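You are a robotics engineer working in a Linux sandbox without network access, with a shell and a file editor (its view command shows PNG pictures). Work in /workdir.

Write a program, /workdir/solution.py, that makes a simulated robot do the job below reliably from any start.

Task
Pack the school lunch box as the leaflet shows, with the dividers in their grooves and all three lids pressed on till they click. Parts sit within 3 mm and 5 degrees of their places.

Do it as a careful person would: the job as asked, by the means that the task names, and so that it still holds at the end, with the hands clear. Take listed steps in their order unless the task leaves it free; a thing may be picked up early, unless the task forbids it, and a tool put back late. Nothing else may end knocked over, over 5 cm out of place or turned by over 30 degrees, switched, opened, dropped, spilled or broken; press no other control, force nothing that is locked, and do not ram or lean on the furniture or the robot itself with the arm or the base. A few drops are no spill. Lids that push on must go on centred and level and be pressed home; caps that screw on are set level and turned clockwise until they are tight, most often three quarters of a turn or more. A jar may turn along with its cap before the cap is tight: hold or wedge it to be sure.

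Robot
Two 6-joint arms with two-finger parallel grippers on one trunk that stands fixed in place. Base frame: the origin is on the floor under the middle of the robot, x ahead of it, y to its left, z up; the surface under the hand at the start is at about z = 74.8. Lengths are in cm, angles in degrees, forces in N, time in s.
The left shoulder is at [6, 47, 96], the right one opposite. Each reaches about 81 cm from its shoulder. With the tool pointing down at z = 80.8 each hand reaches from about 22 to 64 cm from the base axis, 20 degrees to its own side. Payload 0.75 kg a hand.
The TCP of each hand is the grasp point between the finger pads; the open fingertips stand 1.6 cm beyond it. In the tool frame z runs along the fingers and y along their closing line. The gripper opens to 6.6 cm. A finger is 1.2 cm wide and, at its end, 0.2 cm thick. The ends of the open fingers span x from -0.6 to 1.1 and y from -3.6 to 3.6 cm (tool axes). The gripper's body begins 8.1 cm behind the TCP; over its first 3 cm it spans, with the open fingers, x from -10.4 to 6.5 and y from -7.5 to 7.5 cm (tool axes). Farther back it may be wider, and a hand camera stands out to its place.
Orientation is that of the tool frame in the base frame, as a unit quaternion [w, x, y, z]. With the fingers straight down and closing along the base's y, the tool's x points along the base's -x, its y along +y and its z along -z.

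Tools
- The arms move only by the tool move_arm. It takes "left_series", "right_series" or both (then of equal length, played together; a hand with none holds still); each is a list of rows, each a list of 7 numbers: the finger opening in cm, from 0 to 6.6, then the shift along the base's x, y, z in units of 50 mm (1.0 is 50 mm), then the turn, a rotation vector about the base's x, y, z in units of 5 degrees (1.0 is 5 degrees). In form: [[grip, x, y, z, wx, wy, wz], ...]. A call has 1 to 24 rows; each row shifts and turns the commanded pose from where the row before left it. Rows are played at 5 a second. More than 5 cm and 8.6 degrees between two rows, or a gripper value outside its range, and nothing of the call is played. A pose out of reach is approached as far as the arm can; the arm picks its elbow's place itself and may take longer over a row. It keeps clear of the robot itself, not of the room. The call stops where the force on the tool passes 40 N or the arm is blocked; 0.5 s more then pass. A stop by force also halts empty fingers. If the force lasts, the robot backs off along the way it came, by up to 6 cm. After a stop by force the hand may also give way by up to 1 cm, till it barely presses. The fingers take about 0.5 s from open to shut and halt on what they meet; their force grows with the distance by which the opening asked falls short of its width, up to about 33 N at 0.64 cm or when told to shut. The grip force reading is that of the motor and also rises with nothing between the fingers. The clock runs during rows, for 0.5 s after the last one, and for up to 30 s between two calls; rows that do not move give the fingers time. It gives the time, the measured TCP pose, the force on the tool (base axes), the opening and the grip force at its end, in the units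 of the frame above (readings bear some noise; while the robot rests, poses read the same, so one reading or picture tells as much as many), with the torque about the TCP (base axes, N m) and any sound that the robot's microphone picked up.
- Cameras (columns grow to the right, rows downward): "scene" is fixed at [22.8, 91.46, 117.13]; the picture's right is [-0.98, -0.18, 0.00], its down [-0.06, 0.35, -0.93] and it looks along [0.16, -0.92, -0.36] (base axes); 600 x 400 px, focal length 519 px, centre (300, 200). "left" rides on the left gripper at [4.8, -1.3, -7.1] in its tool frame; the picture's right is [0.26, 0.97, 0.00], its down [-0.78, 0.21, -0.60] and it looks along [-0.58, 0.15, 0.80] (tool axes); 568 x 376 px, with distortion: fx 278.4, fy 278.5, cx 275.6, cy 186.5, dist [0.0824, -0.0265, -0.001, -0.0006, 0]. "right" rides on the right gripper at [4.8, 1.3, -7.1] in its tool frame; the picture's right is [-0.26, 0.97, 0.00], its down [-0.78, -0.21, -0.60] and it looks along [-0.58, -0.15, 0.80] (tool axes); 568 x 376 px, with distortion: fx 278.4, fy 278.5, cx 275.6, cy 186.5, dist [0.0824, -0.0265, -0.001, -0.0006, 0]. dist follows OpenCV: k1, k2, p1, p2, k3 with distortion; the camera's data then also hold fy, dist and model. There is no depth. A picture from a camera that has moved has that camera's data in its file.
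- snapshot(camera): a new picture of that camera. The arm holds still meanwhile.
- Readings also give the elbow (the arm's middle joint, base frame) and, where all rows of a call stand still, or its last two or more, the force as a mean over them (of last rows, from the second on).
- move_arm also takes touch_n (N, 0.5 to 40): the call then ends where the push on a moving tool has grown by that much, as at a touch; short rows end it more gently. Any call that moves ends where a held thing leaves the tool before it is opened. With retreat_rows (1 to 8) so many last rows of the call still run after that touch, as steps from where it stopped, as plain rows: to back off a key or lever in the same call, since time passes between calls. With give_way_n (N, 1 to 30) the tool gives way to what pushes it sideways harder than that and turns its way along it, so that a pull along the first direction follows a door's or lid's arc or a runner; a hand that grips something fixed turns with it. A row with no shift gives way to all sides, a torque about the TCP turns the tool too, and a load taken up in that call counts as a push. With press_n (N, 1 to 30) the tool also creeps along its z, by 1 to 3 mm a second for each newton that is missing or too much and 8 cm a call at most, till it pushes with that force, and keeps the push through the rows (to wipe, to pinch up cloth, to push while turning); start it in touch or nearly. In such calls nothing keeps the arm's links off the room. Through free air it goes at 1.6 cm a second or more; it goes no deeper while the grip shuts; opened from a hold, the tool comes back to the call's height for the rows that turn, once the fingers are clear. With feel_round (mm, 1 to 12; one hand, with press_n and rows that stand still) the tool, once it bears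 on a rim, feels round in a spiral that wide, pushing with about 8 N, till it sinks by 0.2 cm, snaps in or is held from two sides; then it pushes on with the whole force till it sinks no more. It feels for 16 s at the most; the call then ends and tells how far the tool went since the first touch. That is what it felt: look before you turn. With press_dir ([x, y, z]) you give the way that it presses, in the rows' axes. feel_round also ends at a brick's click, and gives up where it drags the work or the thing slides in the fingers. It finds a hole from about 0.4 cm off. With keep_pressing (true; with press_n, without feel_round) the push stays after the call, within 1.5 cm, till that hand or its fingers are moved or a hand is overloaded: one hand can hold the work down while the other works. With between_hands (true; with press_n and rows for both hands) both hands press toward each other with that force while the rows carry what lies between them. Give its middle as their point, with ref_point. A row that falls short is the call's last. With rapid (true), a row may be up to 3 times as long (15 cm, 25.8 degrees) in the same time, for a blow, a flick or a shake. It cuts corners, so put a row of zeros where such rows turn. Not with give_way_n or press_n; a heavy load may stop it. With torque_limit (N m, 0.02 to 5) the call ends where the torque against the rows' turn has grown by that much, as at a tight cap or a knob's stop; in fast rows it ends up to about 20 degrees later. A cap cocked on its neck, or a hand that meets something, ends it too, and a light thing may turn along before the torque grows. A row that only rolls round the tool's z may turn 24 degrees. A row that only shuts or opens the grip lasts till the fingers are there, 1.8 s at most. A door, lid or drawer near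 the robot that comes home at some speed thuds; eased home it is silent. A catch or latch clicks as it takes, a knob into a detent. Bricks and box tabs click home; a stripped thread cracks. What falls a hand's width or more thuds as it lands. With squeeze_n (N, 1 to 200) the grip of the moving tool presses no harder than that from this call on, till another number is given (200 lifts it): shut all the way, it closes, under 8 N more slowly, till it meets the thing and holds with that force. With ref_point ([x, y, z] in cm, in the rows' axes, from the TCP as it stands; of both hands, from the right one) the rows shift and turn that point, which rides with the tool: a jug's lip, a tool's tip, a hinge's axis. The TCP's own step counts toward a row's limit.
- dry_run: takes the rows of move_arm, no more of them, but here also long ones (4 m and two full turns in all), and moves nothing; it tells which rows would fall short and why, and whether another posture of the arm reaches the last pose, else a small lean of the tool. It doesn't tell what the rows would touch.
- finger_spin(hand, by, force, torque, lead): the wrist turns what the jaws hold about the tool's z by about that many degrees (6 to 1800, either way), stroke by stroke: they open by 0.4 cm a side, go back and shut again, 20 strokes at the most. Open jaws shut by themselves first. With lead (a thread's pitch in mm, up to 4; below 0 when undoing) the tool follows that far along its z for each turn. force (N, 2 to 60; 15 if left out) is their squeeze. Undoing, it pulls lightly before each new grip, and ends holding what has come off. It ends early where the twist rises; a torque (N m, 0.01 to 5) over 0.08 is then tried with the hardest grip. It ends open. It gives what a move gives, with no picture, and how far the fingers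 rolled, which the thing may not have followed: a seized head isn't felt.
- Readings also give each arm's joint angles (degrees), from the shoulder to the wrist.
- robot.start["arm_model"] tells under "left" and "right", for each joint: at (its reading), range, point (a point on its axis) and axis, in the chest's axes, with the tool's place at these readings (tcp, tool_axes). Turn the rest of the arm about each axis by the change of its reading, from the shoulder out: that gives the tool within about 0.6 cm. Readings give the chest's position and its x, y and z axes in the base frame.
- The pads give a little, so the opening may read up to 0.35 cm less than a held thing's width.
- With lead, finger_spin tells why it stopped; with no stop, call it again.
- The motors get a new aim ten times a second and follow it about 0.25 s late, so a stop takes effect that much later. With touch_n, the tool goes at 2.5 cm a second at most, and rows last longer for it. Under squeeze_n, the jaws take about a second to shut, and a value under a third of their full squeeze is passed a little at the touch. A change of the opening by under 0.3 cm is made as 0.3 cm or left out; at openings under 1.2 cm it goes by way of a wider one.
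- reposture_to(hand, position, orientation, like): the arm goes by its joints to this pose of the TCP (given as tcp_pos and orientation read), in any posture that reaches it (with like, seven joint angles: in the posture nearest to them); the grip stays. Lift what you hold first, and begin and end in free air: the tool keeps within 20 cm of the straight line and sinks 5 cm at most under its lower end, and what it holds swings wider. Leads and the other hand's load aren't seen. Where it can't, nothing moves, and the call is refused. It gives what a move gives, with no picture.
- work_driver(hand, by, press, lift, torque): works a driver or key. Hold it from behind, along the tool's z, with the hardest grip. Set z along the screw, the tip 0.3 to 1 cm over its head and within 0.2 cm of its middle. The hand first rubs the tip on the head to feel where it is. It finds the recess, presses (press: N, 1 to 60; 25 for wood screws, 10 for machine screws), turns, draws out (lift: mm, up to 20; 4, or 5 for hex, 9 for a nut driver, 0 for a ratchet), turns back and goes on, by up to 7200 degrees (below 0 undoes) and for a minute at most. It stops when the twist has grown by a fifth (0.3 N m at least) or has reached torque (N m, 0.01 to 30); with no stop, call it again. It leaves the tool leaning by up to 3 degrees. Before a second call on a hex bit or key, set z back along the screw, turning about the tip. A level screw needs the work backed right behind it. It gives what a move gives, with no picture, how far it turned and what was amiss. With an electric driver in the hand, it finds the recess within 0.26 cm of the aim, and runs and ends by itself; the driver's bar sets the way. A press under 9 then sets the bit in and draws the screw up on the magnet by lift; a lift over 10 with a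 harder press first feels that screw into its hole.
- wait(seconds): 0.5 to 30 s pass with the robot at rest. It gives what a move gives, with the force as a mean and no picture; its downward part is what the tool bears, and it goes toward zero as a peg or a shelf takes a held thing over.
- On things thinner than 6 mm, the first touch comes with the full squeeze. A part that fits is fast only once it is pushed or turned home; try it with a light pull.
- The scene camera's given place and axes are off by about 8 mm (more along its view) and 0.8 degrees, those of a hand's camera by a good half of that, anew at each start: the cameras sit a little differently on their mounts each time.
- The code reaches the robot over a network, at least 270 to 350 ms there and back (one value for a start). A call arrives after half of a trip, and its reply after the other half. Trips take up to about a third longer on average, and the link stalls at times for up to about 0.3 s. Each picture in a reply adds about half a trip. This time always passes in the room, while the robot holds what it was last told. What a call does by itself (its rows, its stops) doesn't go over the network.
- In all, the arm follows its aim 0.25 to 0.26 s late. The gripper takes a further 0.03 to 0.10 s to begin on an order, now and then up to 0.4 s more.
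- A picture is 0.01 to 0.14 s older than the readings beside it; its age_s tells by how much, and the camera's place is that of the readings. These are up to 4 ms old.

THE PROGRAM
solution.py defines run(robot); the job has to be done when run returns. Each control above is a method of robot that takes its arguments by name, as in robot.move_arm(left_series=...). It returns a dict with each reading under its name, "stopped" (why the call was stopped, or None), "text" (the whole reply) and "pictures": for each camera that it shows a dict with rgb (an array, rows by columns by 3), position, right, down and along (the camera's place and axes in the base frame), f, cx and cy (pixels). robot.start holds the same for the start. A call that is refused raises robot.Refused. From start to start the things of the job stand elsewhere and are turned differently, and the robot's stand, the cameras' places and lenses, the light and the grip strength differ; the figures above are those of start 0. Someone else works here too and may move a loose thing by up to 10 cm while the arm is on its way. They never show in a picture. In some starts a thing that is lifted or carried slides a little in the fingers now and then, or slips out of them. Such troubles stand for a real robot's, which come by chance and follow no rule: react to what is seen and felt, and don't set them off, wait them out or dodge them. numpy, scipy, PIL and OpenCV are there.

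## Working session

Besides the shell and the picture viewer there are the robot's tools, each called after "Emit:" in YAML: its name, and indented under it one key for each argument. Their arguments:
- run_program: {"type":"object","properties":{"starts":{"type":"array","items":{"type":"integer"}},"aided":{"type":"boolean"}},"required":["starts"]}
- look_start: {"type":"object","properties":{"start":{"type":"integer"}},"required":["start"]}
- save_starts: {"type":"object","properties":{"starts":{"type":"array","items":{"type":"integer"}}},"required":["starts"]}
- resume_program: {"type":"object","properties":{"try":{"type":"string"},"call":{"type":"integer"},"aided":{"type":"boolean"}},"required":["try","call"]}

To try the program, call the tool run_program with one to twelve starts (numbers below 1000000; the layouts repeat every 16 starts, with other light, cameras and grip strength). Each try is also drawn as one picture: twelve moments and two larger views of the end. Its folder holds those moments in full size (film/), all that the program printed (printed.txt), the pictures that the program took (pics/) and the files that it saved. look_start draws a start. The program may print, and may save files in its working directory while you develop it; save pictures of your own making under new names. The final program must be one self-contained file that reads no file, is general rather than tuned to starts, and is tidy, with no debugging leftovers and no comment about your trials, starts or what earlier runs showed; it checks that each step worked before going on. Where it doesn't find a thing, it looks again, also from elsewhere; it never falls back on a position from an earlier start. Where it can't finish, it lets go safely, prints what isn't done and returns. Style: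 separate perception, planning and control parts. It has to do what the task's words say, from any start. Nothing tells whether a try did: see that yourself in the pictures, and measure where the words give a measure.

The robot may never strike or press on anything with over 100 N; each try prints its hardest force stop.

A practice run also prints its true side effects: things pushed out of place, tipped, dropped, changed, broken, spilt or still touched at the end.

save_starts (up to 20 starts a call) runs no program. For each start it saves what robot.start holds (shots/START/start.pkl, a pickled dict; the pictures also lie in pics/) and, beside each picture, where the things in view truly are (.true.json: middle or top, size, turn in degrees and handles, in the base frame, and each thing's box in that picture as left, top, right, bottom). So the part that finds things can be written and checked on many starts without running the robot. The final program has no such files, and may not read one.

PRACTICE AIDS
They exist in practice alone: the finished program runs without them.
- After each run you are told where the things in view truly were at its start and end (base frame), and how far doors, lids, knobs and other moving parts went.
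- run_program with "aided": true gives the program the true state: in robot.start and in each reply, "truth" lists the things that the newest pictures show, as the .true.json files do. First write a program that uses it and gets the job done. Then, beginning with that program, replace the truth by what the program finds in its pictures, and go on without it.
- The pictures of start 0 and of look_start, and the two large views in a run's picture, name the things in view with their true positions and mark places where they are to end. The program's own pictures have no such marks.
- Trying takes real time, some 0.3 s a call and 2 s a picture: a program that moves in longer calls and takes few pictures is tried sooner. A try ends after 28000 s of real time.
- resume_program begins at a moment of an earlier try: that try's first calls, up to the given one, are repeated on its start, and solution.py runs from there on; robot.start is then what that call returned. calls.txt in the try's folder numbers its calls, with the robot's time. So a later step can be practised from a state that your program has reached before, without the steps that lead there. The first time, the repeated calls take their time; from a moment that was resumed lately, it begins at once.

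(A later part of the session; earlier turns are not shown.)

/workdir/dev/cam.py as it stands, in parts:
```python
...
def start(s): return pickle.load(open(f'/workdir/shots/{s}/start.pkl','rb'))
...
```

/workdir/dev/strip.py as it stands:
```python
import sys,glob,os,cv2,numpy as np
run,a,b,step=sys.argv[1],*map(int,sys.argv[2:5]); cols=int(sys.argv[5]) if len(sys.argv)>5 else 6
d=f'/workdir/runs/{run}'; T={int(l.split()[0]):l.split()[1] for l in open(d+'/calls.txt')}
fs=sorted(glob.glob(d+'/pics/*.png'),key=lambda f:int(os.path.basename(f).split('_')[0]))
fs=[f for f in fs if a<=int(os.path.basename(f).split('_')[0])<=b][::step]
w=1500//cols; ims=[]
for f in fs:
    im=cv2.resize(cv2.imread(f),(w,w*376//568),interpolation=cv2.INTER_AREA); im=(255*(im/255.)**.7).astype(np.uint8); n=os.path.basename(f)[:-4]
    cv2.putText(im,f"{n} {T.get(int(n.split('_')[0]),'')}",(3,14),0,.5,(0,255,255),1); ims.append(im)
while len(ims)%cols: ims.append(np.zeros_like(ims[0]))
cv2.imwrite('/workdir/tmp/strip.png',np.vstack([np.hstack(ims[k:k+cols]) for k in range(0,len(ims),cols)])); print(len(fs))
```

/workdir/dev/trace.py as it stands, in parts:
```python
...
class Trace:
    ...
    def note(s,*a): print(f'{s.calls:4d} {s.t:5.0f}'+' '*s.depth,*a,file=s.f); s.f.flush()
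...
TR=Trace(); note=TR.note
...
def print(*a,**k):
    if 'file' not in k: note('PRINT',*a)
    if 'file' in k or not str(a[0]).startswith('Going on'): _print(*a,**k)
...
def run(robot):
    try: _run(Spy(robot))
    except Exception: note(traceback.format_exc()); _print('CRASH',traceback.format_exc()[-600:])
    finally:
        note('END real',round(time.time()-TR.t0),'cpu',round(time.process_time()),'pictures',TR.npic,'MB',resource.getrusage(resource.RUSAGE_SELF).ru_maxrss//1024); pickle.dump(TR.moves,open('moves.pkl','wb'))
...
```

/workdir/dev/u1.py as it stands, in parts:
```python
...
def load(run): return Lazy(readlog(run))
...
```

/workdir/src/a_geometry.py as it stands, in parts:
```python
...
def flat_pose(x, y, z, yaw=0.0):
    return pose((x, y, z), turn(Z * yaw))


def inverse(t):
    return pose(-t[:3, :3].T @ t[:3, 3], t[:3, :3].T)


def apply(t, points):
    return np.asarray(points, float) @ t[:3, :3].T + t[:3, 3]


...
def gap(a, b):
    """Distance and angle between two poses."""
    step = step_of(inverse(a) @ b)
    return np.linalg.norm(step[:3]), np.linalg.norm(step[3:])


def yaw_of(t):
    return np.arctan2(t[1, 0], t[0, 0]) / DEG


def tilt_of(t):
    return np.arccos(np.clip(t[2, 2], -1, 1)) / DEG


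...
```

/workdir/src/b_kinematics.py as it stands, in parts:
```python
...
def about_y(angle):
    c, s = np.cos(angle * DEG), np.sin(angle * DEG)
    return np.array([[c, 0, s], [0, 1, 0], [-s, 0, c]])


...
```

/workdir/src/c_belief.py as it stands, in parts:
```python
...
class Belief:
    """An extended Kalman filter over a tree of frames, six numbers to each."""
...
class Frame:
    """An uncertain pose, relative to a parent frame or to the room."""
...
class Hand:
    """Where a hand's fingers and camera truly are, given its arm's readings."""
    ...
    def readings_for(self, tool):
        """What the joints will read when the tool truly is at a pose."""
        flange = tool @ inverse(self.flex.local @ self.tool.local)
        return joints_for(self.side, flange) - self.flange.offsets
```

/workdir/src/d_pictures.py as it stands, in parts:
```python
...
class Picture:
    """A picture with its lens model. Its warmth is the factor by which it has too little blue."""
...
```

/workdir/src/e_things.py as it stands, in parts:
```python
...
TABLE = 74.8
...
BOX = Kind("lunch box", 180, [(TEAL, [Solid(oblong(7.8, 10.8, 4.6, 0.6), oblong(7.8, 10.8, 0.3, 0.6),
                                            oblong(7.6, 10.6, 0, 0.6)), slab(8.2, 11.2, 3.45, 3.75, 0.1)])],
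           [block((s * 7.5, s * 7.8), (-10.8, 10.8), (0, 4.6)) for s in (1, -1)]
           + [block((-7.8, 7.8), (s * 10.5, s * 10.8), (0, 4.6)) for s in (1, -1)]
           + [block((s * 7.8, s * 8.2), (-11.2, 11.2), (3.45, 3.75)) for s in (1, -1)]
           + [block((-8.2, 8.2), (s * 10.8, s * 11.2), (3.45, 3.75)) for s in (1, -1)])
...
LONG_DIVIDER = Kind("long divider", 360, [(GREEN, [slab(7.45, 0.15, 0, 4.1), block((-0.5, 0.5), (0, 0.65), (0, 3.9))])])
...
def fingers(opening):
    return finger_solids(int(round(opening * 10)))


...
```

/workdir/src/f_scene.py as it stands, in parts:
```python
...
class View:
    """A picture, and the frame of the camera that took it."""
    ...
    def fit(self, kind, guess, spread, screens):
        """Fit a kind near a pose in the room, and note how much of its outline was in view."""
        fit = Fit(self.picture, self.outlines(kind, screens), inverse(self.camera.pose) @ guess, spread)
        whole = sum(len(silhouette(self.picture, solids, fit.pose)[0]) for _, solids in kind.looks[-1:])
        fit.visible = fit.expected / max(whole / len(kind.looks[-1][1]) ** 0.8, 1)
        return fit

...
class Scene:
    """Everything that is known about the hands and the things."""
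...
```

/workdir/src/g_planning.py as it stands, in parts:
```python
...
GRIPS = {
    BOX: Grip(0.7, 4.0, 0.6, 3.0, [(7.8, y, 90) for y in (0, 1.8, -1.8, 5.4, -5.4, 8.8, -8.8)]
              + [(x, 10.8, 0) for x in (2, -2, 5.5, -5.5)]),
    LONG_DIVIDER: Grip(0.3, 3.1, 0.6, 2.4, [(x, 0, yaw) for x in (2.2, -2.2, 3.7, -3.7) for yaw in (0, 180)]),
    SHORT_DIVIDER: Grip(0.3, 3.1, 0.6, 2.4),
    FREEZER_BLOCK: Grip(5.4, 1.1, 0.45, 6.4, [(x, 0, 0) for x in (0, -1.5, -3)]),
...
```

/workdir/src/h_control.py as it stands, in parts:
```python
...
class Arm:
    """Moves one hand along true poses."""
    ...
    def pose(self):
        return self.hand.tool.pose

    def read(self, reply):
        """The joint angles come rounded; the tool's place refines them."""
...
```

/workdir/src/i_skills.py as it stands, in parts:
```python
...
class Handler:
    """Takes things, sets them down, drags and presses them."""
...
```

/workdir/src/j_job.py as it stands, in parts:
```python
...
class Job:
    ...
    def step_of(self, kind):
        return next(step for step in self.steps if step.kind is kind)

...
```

```bash
cd /workdir && sed -n 1,110p runs/027_start161/notes.txt | cut -c1-215
```

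```text
   3    10   #0 adopt lunch box m0.89 [47.86 14.39 74.8 ] y1 t0 [46.2, 13.8, 77.1]
   3    10 calibrate left
   7    26  fingers True [-0.17  0.02 -0.23  0.03  0.15 -0.09]
   8    30 offsets [ 0.08 -0.27  0.    0.24 -1.4   1.91] w1.14 true [46.2, 13.8] 0 est [47.29 13.66] -0.3
   8    30 calibrate right
  13    49  fingers True [ 0.09 -0.24 -0.66  0.21 -0.53 -0.38]
  14    52 offsets [-0.35 -0.35  0.29  2.11 -3.21 -0.18] w1.13 true [46.2, 13.8] 0 est [47.25 14.15] 0.4
  21    81 mat [47.5 44.5] 0 1.41
  21    81 mat [ 47. -16.] 0 1.06
  21    81 mats True edges 28.5 65.0 [[46.2, 43.8, 76.0], [45.2, -16.4, 75.4]]
  31   204 found 26 []
  31   204 drag P[37.5  17.09 74.8 ]
  39   231    grip left 0 -> 0.67 22.1
  46   254  INSPECT lunch box true [36.6, 17.1] 1 est [37.61 17.17] 1.2
  46   254 take long divider <left c0.6 at[2.65 0.  ] y0 l-0 t0,0>
  48   260    #30 adopt long divider m0.98 [35.24 49.21 76.  ] y-90 t0 [34.7, 48.8, 78.0]
  52   271    grip left 0 -> 0.2 21.9
  53   274    #32 l long divider True 58/72 v0.26 true [-1.35 31.63  4.5 ] foot 1.5 y0 t7 est [-1.75 32.18  5.16] y-90.1 t1.8
  53   274 slot_in left goal[0.   3.6  0.33]
  56   285    #33 l long divider True 63/74 v0.27 true [ 0.57  3.79 10.1 ] foot 8.0 y90 t1 est [ 0.24  3.6  10.91] y-0.1 t5.7
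  56   285    #34 r long divider True 86/86 v1.30 true [ 0.57  3.79 10.1 ] foot 8.0 y90 t1 est [ 0.28  3.58 10.34] y-0.4 t0.6
  57   289    #35 l long divider True 69/73 v0.32 true [0.47 3.89 8.  ] foot 5.1 y90 t6 est [0.28 3.65 8.14] y-0.5 t5.6
  57   289    #36 r long divider True 83/83 v1.29 true [0.47 3.89 8.  ] foot 5.2 y90 t6 est [0.29 3.66 8.12] y-0.5 t5.6
  58   292    go left err [-0.05 -0.05  0.32] [-5.5, 4.7, -1.7]
  58   292    #37 l long divider True 69/74 v0.32 true [0.26 3.7  8.1 ] foot 5.3 y91 t6 est [0.06 3.52 8.22] y-0.1 t5.4
  58   292    #38 r long divider True 82/83 v1.29 true [0.26 3.7  8.1 ] foot 5.3 y91 t6 est [0.06 3.53 8.21] y-0.1 t5.4
  58   292    servo [-0.04 -0.08  0.32 -0.21  0.36 -0.09]
  61   304    #39 l long divider True 66/72 v0.32 true [0.  3.8 4.8] foot 2.6 y90 t1 est [0.05 3.56 4.96] y-0.3 t0.5
  61   304    #40 r long divider True 64/66 v1.06 true [0.  3.8 4.8] foot 2.7 y90 t1 est [-0.07  3.57  4.96] y-0.1 t0.6
  61   304    ends [-0.06 -0.06  2.52 -0.06 -0.03  2.63] true [0.  3.8 4.8] foot 2.7 y90 t1 est [-0.07  3.57  4.96] y-0.1 t0.6
  62   308  LETGO long divider fall 0.00 true [-0.1  3.8  2.6] foot 0.4 y90 t1 est [0.08 3.4  2.71] y-0.1 t0.7
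  69   327 INSPECT long divider true [-0.1  3.8  2.4] foot 0.4 y90 t0 est [0.07 3.56 2.48] y-0.1 t0.4
  69   327 DONE long divider true [-0.1  3.8  2.4] foot 0.4 y90 t0 est [0.   3.6  2.38] y-0.0 t0.0
  69   327 take long divider <left c0.5 at[-2.65  0.  ] y180 l-0 t0,0>
  71   334    #44 adopt long divider m0.99 [39.37 49.31 76.  ] y-89 t0 [39.0, 48.8, 78.0]
  76   347    grip left 0 -> 0.2 22.2
  77   350    #46 l long divider True 69/72 v0.26 true [ 1.8 31.7  5.2] foot 3.1 y0 t0 est [ 1.95 31.88  5.03] y-90.5 t0.4
  77   350 slot_in left goal[ 0.   -3.6   0.33]
  81   368    #47 l long divider True 70/72 v0.26 true [ 0.1 -3.7 11. ] foot 8.2 y-90 t6 est [ 0.09 -3.44 10.94] y-179.8 t5.0
  81   368    #48 r long divider True 61/76 v1.17 true [ 0.2 -3.7 11. ] foot 8.3 y-90 t6 est [ 0.11 -3.43 11.05] y-179.7 t5.2
  82   372    #49 l long divider True 71/72 v0.26 true [ 0.1 -3.8  7.8] foot 5.0 y-90 t6 est [ 0.1  -3.55  7.74] y-179.8 t5.3
  82   372    #50 r long divider True 71/76 v1.18 true [ 0.2 -3.8  7.8] foot 5.0 y-90 t6 est [ 0.17 -3.56  7.75] y-179.7 t5.4
  83   375    #51 l long divider True 71/72 v0.26 true [ 0.1 -3.9  8. ] foot 5.3 y-90 t6 est [ 0.19 -3.75  7.95] y179.9 t4.9
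  83   375    #52 r long divider True 70/77 v1.19 true [ 0.1 -3.9  8. ] foot 5.3 y-90 t6 est [ 0.2  -3.73  7.97] y179.9 t5.0
  84   378    #53 l long divider True 72/73 v0.26 true [ 0.2 -3.8  8. ] foot 5.3 y-90 t5 est [ 0.29 -3.64  7.98] y-180.0 t4.9
  84   378    #54 r long divider True 75/78 v1.20 true [ 0.2 -3.8  8. ] foot 5.3 y-90 t5 est [ 0.3  -3.63  8.  ] y-179.9 t5.0
  85   382    #55 l long divider True 74/76 v0.27 true [ 0.  -3.8  7.9] foot 5.2 y-90 t5 est [ 0.14 -3.65  7.86] y-180.0 t5.0
  85   382    #56 r long divider True 67/77 v1.18 true [ 0.1 -3.8  7.9] foot 5.2 y-90 t5 est [ 0.14 -3.64  7.88] y-180.0 t5.1
  85   382    servo [-0.08  0.03 -0.   -0.17 -0.07  0.04]
  88   393    #57 l long divider True 71/74 v0.26 true [ 0.  -3.8  5.1] foot 3.0 y-90 t1 est [ 0.11 -3.76  5.09] y179.9 t0.5
  88   393    #58 r long divider True 64/65 v0.98 true [ 0.  -3.8  5.1] foot 3.0 y-90 t1 est [-0.   -3.72  5.15] y179.9 t0.4
  88   393    ends [0.02 0.11 2.73 0.02 0.14 2.82] true [ 0.  -3.8  5.1] foot 3.0 y-90 t1 est [-0.   -3.72  5.15] y179.9 t0.4
  89   397  LETGO long divider fall 0.00 true [ 0.1 -3.9  2.5] foot 0.4 y-90 t1 est [ 0.07 -3.69  2.53] y179.9 t0.4
  97   425 INSPECT long divider true [ 0.  -3.9  2.4] foot 0.4 y-90 t0 est [ 0.11 -3.67  2.46] y-179.9 t0.4
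  97   425 DONE long divider true [ 0.  -3.9  2.4] foot 0.4 y-90 t0 est [ 0.   -3.6   2.38] y180.0 t0.0
  97   425 take short divider <left c0.3 at[0.45 0.  ] y0 l-0 t180,180>
 104   443    grip left 0 -> 0.2 21.7
 105   446    #64 l short divider True 52/60 v0.53 true [-3.1 17.6  5.2] foot 3.2 y0 t0 est [-2.87 17.69  5.33] y-90.4 t0.5
 105   446 slot_in left goal[0.   7.12 0.33]
 109   462    #65 l short divider True 58/61 v0.54 true [-0.1  7.5 10.9] foot 8.2 y0 t12 est [-0.01  7.56 10.91] y-90.4 t11.4
 109   462    #66 r short divider True 30/30 v0.81 true [-0.1  7.5 10.9] foot 8.2 y0 t12 est [ 0.01  7.55 10.91] y-90.3 t11.4
 110   466    #67 l short divider True 61/61 v0.54 true [0.  7.6 7.9] foot 5.2 y0 t12 est [0.1  7.67 7.85] y-90.3 t11.2
 110   466    #68 r short divider True 29/29 v0.81 true [0.  7.6 7.9] foot 5.2 y0 t12 est [0.11 7.67 7.87] y-90.2 t11.2
 111   469    #69 l short divider True 61/61 v0.54 true [-0.1  7.6  7.8] foot 5.1 y1 t12 est [0.03 7.7  7.79] y-89.8 t11.1
 111   469    #70 r short divider True 29/29 v0.81 true [-0.1  7.6  7.8] foot 5.1 y1 t12 est [0.04 7.7  7.81] y-89.8 t11.1
 112   472    #71 l short divider True 61/61 v0.54 true [-0.1  7.5  7.9] foot 5.2 y1 t12 est [-0.05  7.59  7.85] y-90.0 t11.2
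 112   472    #72 r short divider True 29/29 v0.81 true [-0.1  7.5  7.9] foot 5.2 y1 t12 est [-0.04  7.58  7.86] y-89.9 t11.2
 112   472    servo [-0.07 -0.05  0.03 -0.13  0.12  0.06]
 116   489    #73 l short divider True 55/55 v0.48 true [0.  7.2 5. ] foot 3.0 y1 t0 est [0.01 7.11 5.03] y-89.3 t0.1
 116   489    ends [ 0.01  0.05  2.65  0.01 -0.03  2.65] true [0.  7.2 5. ] foot 3.0 y1 t0 est [0.01 7.12 5.03] y-89.3 t0.1
 117   493  LETGO short divider fall 0.00 true [0.  7.1 2.5] foot 0.4 y1 t0 est [0.11 7.27 2.48] y-89.0 t0.2
 124   513 INSPECT short divider true [0.  7.1 2.4] foot 0.4 y1 t0 est [0.18 7.25 2.39] y-89.2 t0.1
 124   513 DONE short divider true [0.  7.1 2.4] foot 0.4 y1 t0 est [0.   7.12 2.38] y90.0 t0.0
 124   513 take short divider <left c0.5 at[0.27 0.  ] y0 l10 t180,180>
 129   528    grip left 0 -> 0.2 22.2
 130   531    #81 l short divider True 68/69 v0.59 true [ 1.4 17.2  4.5] foot 2.5 y0 t0 est [ 1.44 17.58  5.31] y-90.2 t1.3
 130   531 slot_in left goal[ 0.   -7.12  0.33]
 134   548    #82 l short divider True 69/69 v0.59 true [ 0.  -7.5 10.1] foot 7.4 y0 t12 est [-0.11 -7.47 10.69] y-90.2 t11.4
 134   548    #83 r short divider True 29/39 v0.85 true [ 0.  -7.5 10.1] foot 7.4 y0 t12 est [-0.1  -7.52 10.33] y-90.2 t12.1
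 135   551    #84 l short divider True 67/68 v0.60 true [ 0.3 -7.3  7.8] foot 5.1 y0 t12 est [ 0.16 -7.28  8.  ] y-90.0 t11.3
 135   551    #85 r short divider True 32/34 v0.79 true [ 0.3 -7.3  7.8] foot 5.1 y0 t12 est [ 0.16 -7.29  7.95] y-90.0 t11.4
 136   555    #86 l short divider True 66/66 v0.58 true [ 0.2 -7.5  7.7] foot 5.1 y0 t11 est [ 0.06 -7.51  7.93] y-90.0 t11.2
 136   555    #87 r short divider True 32/34 v0.79 true [ 0.2 -7.5  7.7] foot 5.1 y0 t11 est [ 0.06 -7.51  7.9 ] y-90.0 t11.2
 136   555    servo [-0.    0.06  0.05  0.02 -0.06  0.01]
 140   571    #88 l short divider True 50/51 v0.46 true [ 0.08 -7.1   4.8 ] foot 2.7 y0 t1 est [-0.07 -7.03  4.97] y-90.8 t0.2
 140   571    #89 r short divider True 23/24 v0.60 true [ 0.08 -7.1   4.8 ] foot 2.7 y0 t1 est [-0.09 -7.04  4.92] y-90.8 t0.3
 140   571    ends [-0.08 -0.12  2.53 -0.08 -0.03  2.56] true [ 0.08 -7.1   4.8 ] foot 2.7 y0 t1 est [-0.09 -7.04  4.92] y-90.8 t0.3
 141   575  LETGO short divider fall 0.00 true [-0.02 -7.1   2.5 ] foot 0.4 y0 t1 est [-0.02 -7.02  2.6 ] y-90.8 t0.4
 149   602 INSPECT short divider true [-0.02 -7.    2.4 ] foot 0.4 y0 t0 est [ 0.06 -7.01  2.38] y-90.5 t0.1
 149   602 DONE short divider true [-0.02 -7.    2.4 ] foot 0.4 y0 t0 est [ 0.   -7.12  2.38] y90.0 t0.0
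 149   602 move_to freezer block P[51.5  6.  74.8] <right c17.0 at[-3.29  0.  ] y0 l35 t0,0>
 149   602  take freezer block <right c17.0 at[-3.29  0.  ] y0 l35 t0,0>
 157   624     grip right 0 -> 5.35 22.1
 158   627     go right err [-0.15 -0.21 -0.83] [-2.2, -1.3, -3.5]
 158   627     #95 r freezer block True 148/157 v0.98 true [ 18.11 -28.22   3.2 ] foot 2.3 y1 t1 est [ 18.14 -27.97   2.94] y90.0 t0.2
 158   627  set_down right goal[51.5  6.  74.8] 2.0
 159   631     go right err [-0.21 -0.17 -0.43] [12.0, 5.8, -2.3]
 161   636     #96 r freezer block True 146/156 v0.97 true [ 12.6  -11.82   8.7 ] foot 7.8 y-15 t1 est [ 12.69 -11.71   8.6 ] y73.7 t0.4
 166   650     go right err [0.08 0.05 0.36] [15.0, 14.6, 0.1]
 166   650 take freezer block <left c14.8 at[-1.58  0.  ] y0 l25 t180,0>
 171   696    go left err [ 0.1  -0.19  0.35] [6.8, -3.5, -1.0]
 178   712    go left err [ 0.16 -0.06  0.38] [-15.0, 10.4, 0.4]
 179   714    grip left 0 -> 5.35 21.6
 180   716    #99 l freezer block True 116/122 v0.50 true [ 13.   -11.83   2.7 ] foot 1.9 y-14 t0 est [ 13.13 -11.77   2.65] y-104.8 t0.5
 180   716 set_down left goal[0.   0.   0.33] 4.869999999999999
 181   720    go left err [-0.15  0.18 -0.34] [-3.5, 1.7, -3.2]
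 185   734    #100 l freezer block True 130/132 v0.54 true [-0.1  0.2  8.6] foot 7.6 y91 t2 est [-0.24  0.21  8.65] y0.1 t1.3
 185   734    #101 r freezer block True 65/65 v0.74 true [-0.1  0.2  8.6] foot 7.6 y91 t2 est [-0.24  0.2   8.62] y0.1 t1.3
 186   738    #102 l freezer block True 134/134 v0.55 true [-0.1  0.2  5.6] foot 4.6 y91 t2 est [-0.2   0.17  5.65] y0.6 t0.9
 186   738    #103 r freezer block True 68/68 v0.78 true [-0.1  0.1  5.6] foot 4.6 y91 t2 est [-0.17  0.16  5.64] y0.6 t0.8
```

```bash
cd /workdir && python3 dev/strip.py 026_start161 143 167 1 4; sed -n 143,172p runs/026_start161/calls.txt | tr '\n' ';'
```

```text
9
143 482.5 s snapshot;144 486.0 s move_arm;145 488.6 s move_arm;146 488.9 s snapshot;147 490.9 s move_arm;148 494.6 s move_arm;149 494.9 s snapshot;150 498.2 s move_arm;151 500.2 s move_arm;152 502.2 s move_arm;153 502.6 s snapshot;154 505.4 s move_arm;155 507.2 s move_arm;156 510.0 s move_arm;157 510.3 s snapshot;158 513.6 s move_arm;159 516.0 s move_arm;160 518.1 s move_arm;161 520.5 s move_arm;162 520.9 s snapshot;163 521.5 s snapshot;164 524.3 s move_arm;165 524.6 s snapshot;166 525.2 s snapshot;167 527.6 s move_arm;168 527.9 s snapshot;169 528.5 s snapshot;170 531.5 s move_arm;171 535.3 s move_arm;172 538.9 s move_arm;
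```

View /workdir/tmp/strip.png

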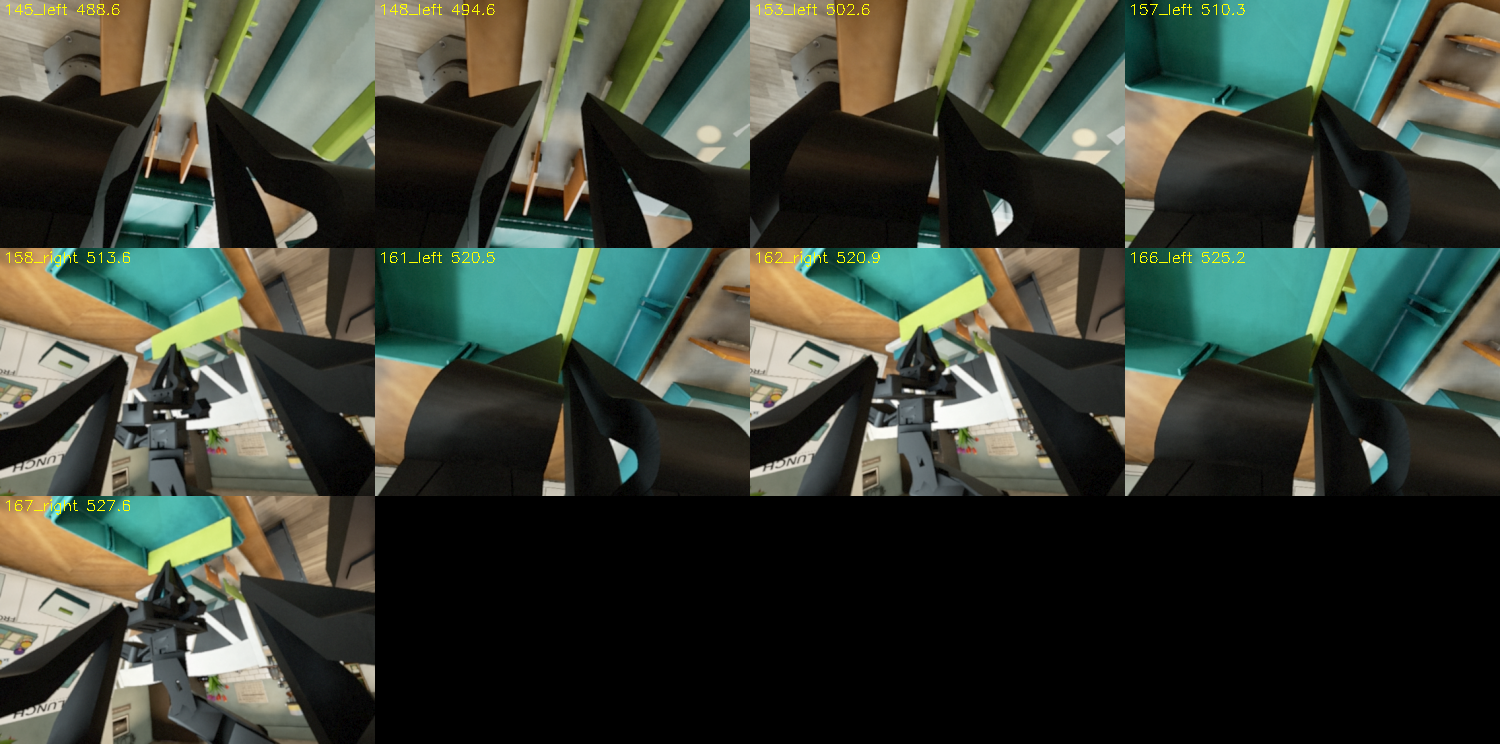

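```bash
cd /workdir && cat runs/026_start161/pics/167_right.json | head -c 900; echo; cat > dev/off1.py <<'E'
exec(open('/workdir/dev/u1.py').read())
import json
def loadpic(run,name,warmth):
    d=f'/workdir/runs/{run}/pics/{name}'; c=json.load(open(d+'.json')); c['rgb']=np.ascontiguousarray(cv2.imread(d+'.png')[...,::-1])
    return Picture(c,warmth)
def boxfit(p,around,cam=None):
    sc=Scene([LONG_DIVIDER]); camf=Frame(sc.belief,None,p.given if cam is None else cam,[.8,.8,.8,2.5,2.5,2.5])
    v=View(sc,p,camf); v.grippers=[(sc.hands['right'].camera.local,fingers(6.6))]
    best=None
    for dx,dy in itertools.product((-2,0,2),repeat=2):
        f=v.fit(BOX,flat_pose(around[0]+dx,around[1]+dy,TABLE,0),np.diag([1,1,1,3,3,3.])**2,v.grippers)
        if best is None or f.matched>best.matched: best=f
    return v,best
if __name__=='__main__' and len(sys.argv)>1:
  for name in sys.argv[1:]:
    p=loadpic('026_start161',name,1.13); v,b=boxfit(p,(37.5,17))
    B=v.camera.pose@b.pose; best=None
    for z,pitch,x in itertools.product((0.33,1.5,3,5.5,8.5),(-16,-8,0,8,16),(0,)):
        f=v.fit(LONG_DIVIDER,B@pose((x,3.6,z),about_y(pitch)),np.diag([.8,.15,.8,1.5,4,1.])**2,v.grippers)
        if best is None or f.matched>best.matched: best=f
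    L=inverse(b.pose)@best.pose
    print(name,'box',b.matched,b.expected,B[:3,3],'div',best.matched,best.expected,step_of(L),'foot corners',apply(L,[[7.45,0,0],[-7.45,0,0]]).ravel())
E
ls runs/026_start161/pics | grep 'right.png' | sort -n | awk -F_ '$1>155 && $1<330' | tr '\n' ' '; python3 dev/off1.py 158_right 162_right 167_right 178_right
```

```text
{"position": [25.7, -1.71, 97.54], "right": [-0.8096, 0.5746, 0.1195], "down": [0.2758, 0.1927, 0.9417], "along": [0.5181, 0.7954, -0.3145], "f": 278.4, "cx": 275.6, "cy": 186.5, "fy": 278.5, "dist": [0.0824, -0.0265, -0.001, -0.0006, 0], "model": "radial", "age_s": 0.049}
158_right.png 162_right.png 167_right.png 178_right.png 196_right.png 199_right.png 202_right.png 208_right.png 218_right.png 237_right.png 240_right.png 245_right.png 256_right.png 277_right.png 280_right.png 283_right.png 288_right.png 299_right.png 316_right.png 319_right.png 322_right.png 327_right.png 158_right box 89 116 [38.31 15.32 72.75] div 85 88 [-0.41  3.61  8.89  0.17  6.1  -0.47] foot corners [ 6.99  3.55  8.1  -7.82  3.67  9.68]
162_right box 70 109 [38.13 15.41 73.17] div 85 90 [-0.88  3.57  5.34 -0.26  1.48 -1.25] foot corners [ 6.56  3.4   5.15 -8.33  3.73  5.54]
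167_right box 94 103 [38.25 15.42 73.18] div 83 86 [-1.08  3.55  3.58 -0.36 10.33 -0.87] foot corners [ 6.24  3.44  2.25 -8.41  3.67  4.92]
178_right box 142 149 [38.97 14.84 73.24] div 77 77 [-1.51  3.56  2.65 -1.2  16.18 -1.41] foot corners [ 5.64  3.36  0.57 -8.67  3.76  4.72]
```

Emit:
save_starts:
  starts: [161]

```text
shots/161: start.pkl, pics/000_scene.true.json, pics/000_right.true.json, pics/000_left.true.json
```

```bash
cd /workdir && mkdir -p tmp/rp && cat > dev/replay.py <<'E'
"""Replay a run's recorded pictures through the program; the arms arrive exactly. usage: replay.py RUN START NPICS"""
import sys,os,glob,json,pickle
run_,start_,limit=sys.argv[1],sys.argv[2],int(sys.argv[3])
os.chdir('/workdir/tmp/rp')
for f in ('log.pkls',):
    if os.path.exists(f): os.remove(f)
SRC=os.environ.get('SRC','/workdir/src')
for f in sorted(glob.glob(SRC+'/*.py')): exec(compile(open(f).read(),f,'exec'))
files=sorted(glob.glob(f'/workdir/runs/{run_}/pics/*.png'),key=lambda f:int(os.path.basename(f).split('_')[0]))[3:]
class Stop(BaseException): pass
class Fake:
    Refused=KeyError; start=pickle.load(open(f'/workdir/shots/{start_}/start.pkl','rb')); k=0
    def snapshot(s,camera):
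        f=files[s.k]; s.k+=1
        if camera not in f or s.k>limit: print('stop at',f,'wanted',camera); raise Stop
        c=json.load(open(f[:-4]+'.json')); c['rgb']=np.ascontiguousarray(cv2.imread(f)[...,::-1]); s.name=os.path.basename(f)
        return {'pictures':{camera:c},'text':''}
fake=Fake()
def _follow(s,path,pace=3.5,free=True,**k): s.hand.read(s.hand.readings_for(path[-1]))
def _grip(s,opening,rows=3,**k):
    s.grip=opening; s.hand.opening=opening or WIDTH[0]
WIDTH=[0]
_shut=Handler.shut
def shut(s,arm,thing,grasp): WIDTH[0]=GRIPS[thing.kind].width-.1; _shut(s,arm,thing,grasp)
Handler.shut=shut; Arm.follow=_follow; Arm.set_grip=_grip
_rc=Arm.read_camera
def rc(s,p):
    if not s.mounts:
        a=Arm(fake,Hand(Belief(),s.side)); _rc(a,Picture(fake.start['pictures'][s.side])); s.mounts=a.mounts*10
    before=s.pose; _rc(s,p); d=gap(before,s.pose)
    if d[0]>1.5: note('  DIVERGED',fake.name,np.round(d,1))
Arm.read_camera=rc
exec(open('/workdir/dev/trace.py').read()); DEVLOOK=False
def rel(thing):
    sc=TR.scene
    if thing is sc.box: return f'est {thing.place} {yaw_of(thing.pose):.1f} t{tilt_of(thing.pose):.1f} {fake.name}'
    return f'est {step_of(inverse(sc.box.pose)@thing.pose)} {fake.name}'
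TR.rel=rel
if os.environ.get('HOOK'): exec(open(os.environ['HOOK']).read())
try: run(fake)
except Stop: pass
E
sleep 2; ls shots/161 && timeout 550 python3 dev/replay.py 026_start161 161 100; cut -c1-200 tmp/rp/notes.txt | head -90
```

```text
pics
start.pkl
stop at /workdir/runs/026_start161/pics/020_left.png wanted right
   0     0   #0 adopt lunch box m0.88 [47.68 14.36 74.8 ] y2 t0 
   0     0 calibrate left
   0     0    DIVERGED 013_left.png [1.6 0.7]
   0     0  fingers True [-0.16  0.01 -0.25 -0.04  0.07 -0.14]
   0     0 offsets [ 0.11 -0.28  0.04  0.04 -1.3   2.54] w1.14 est [47.15 13.68 74.85] -0.6 t0.3 018_left.png
   0     0 calibrate right
   0     0  PRINT stop at /workdir/runs/026_start161/pics/020_left.png wanted right
   0     0  END real 1 cpu 2 pictures 6 MB 122
```

```bash
cd /workdir && ls runs/026_start161/pics | grep png | sort -n | head -70 | tr '\n' ' '; echo; ls runs/027_start161/pics | grep png | sort -n | head -36 | tr '\n' ' '; python3 dev/strip.py 026_start161 3 60 1 6
```

```text
000_left.png 000_right.png 000_scene.png 005_left.png 008_left.png 010_left.png 013_left.png 015_left.png 018_left.png 020_left.png 024_right.png 027_right.png 029_right.png 032_right.png 034_right.png 037_right.png 039_right.png 042_right.png 044_right.png 047_right.png 049_left.png 052_right.png 054_left.png 057_left.png 059_right.png 062_left.png 065_left.png 068_right.png 071_left.png 074_right.png 078_left.png 081_right.png 084_left.png 086_left.png 089_right.png 091_left.png 094_left.png 096_left.png 099_right.png 101_right.png 104_left.png 106_right.png 109_left.png 112_left.png 115_right.png 118_left.png 121_left.png 123_left.png 127_left.png 130_left.png 139_left.png 142_right.png 145_left.png 148_left.png 153_left.png 157_left.png 158_right.png 161_left.png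 162_right.png 166_left.png 167_right.png 175_left.png 178_right.png 181_left.png 185_left.png 190_left.png 195_left.png 196_right.png 198_left.png 199_right.png 
000_left.png 000_right.png 000_scene.png 005_left.png 008_left.png 010_left.png 013_left.png 015_left.png 018_left.png 022_right.png 024_right.png 027_right.png 029_right.png 032_right.png 036_left.png 039_right.png 041_left.png 044_right.png 046_left.png 049_left.png 052_right.png 055_right.png 058_left.png 061_left.png 064_left.png 066_left.png 069_left.png 072_right.png 076_right.png 080_left.png 083_left.png 095_left.png 099_right.png 102_left.png 105_left.png 110_left.png 22
```

```bash
cd /workdir && ls && ls backup dev src && cat src/*.py | diff - backup/final_k.py && echo same; wc -l src/*.py; ls runs | tail -20
```

```text
backup
dev
notes.txt
pics
runs
shots
solution.py
src
src_old
start0
tmp
truths.txt
view
backup:
final_k.py
src_a
src_b
src_c
src_d
src_e
src_f
src_g
src_h
src_i
src_j
src_k

dev:
a10.py
a6.py
a7.py
a8.py
a9.py
an.py
b1.py
b2.py
b3.py
b4.py
b5.py
b6.py
b7.py
b8.py
base0.py
build.sh
c1.py
c2.py
c3.py
c4.py
cam.py
core1.py
drop.py
e_fix145.py
e_tidy.py
ed.py
fin.py
fit0.py
fl.sh
h1.py
h2.py
h3.py
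h4.py
h5.py
h6.py
jolt.py
kin0.py
lab.py
m1.py
meas.py
mont.py
nt.sh
off1.py
rb.py
replay.py
sh1.py
sh2.py
st.py
strip.py
stub.py
sum.sh
t1.py
t10.py
t11.py
t12.py
t13.py
t2.py
t3.py
t4.py
t5.py
t6.py
t7.py
t8.py
t9.py
t_body.py
t_plat.py
trace.py
u1.py
u2.py
u3.py
unused.py
v1.py
w1.py
w2.py
w3.py
wb.py
wb2.py
x1.py
x2.py
x3.py
x4.py
x5.py
x6.py
x7.py
x8.py
y1.py
y2.py
y3.py
y4.py
y5.py
y6.py
y7.py
y8.py
z1.py

src:
a_geometry.py
b_kinematics.py
c_belief.py
d_pictures.py
e_things.py
f_scene.py
g_planning.py
h_control.py
i_skills.py
j_job.py
same
   160 src/a_geometry.py
   131 src/b_kinematics.py
   158 src/c_belief.py
   215 src/d_pictures.py
   162 src/e_things.py
   510 src/f_scene.py
   663 src/g_planning.py
   158 src/h_control.py
   531 src/i_skills.py
   401 src/j_job.py
  3089 total
025_start154
025_start157
026_start160
026_start161
026_start162
026_start163
026_start164
026_start165
026_start166
026_start167
026_start168
026_start169
027_start161
027_start170
027_start171
027_start172
027_start173
027_start174
027_start175
027_start177
```

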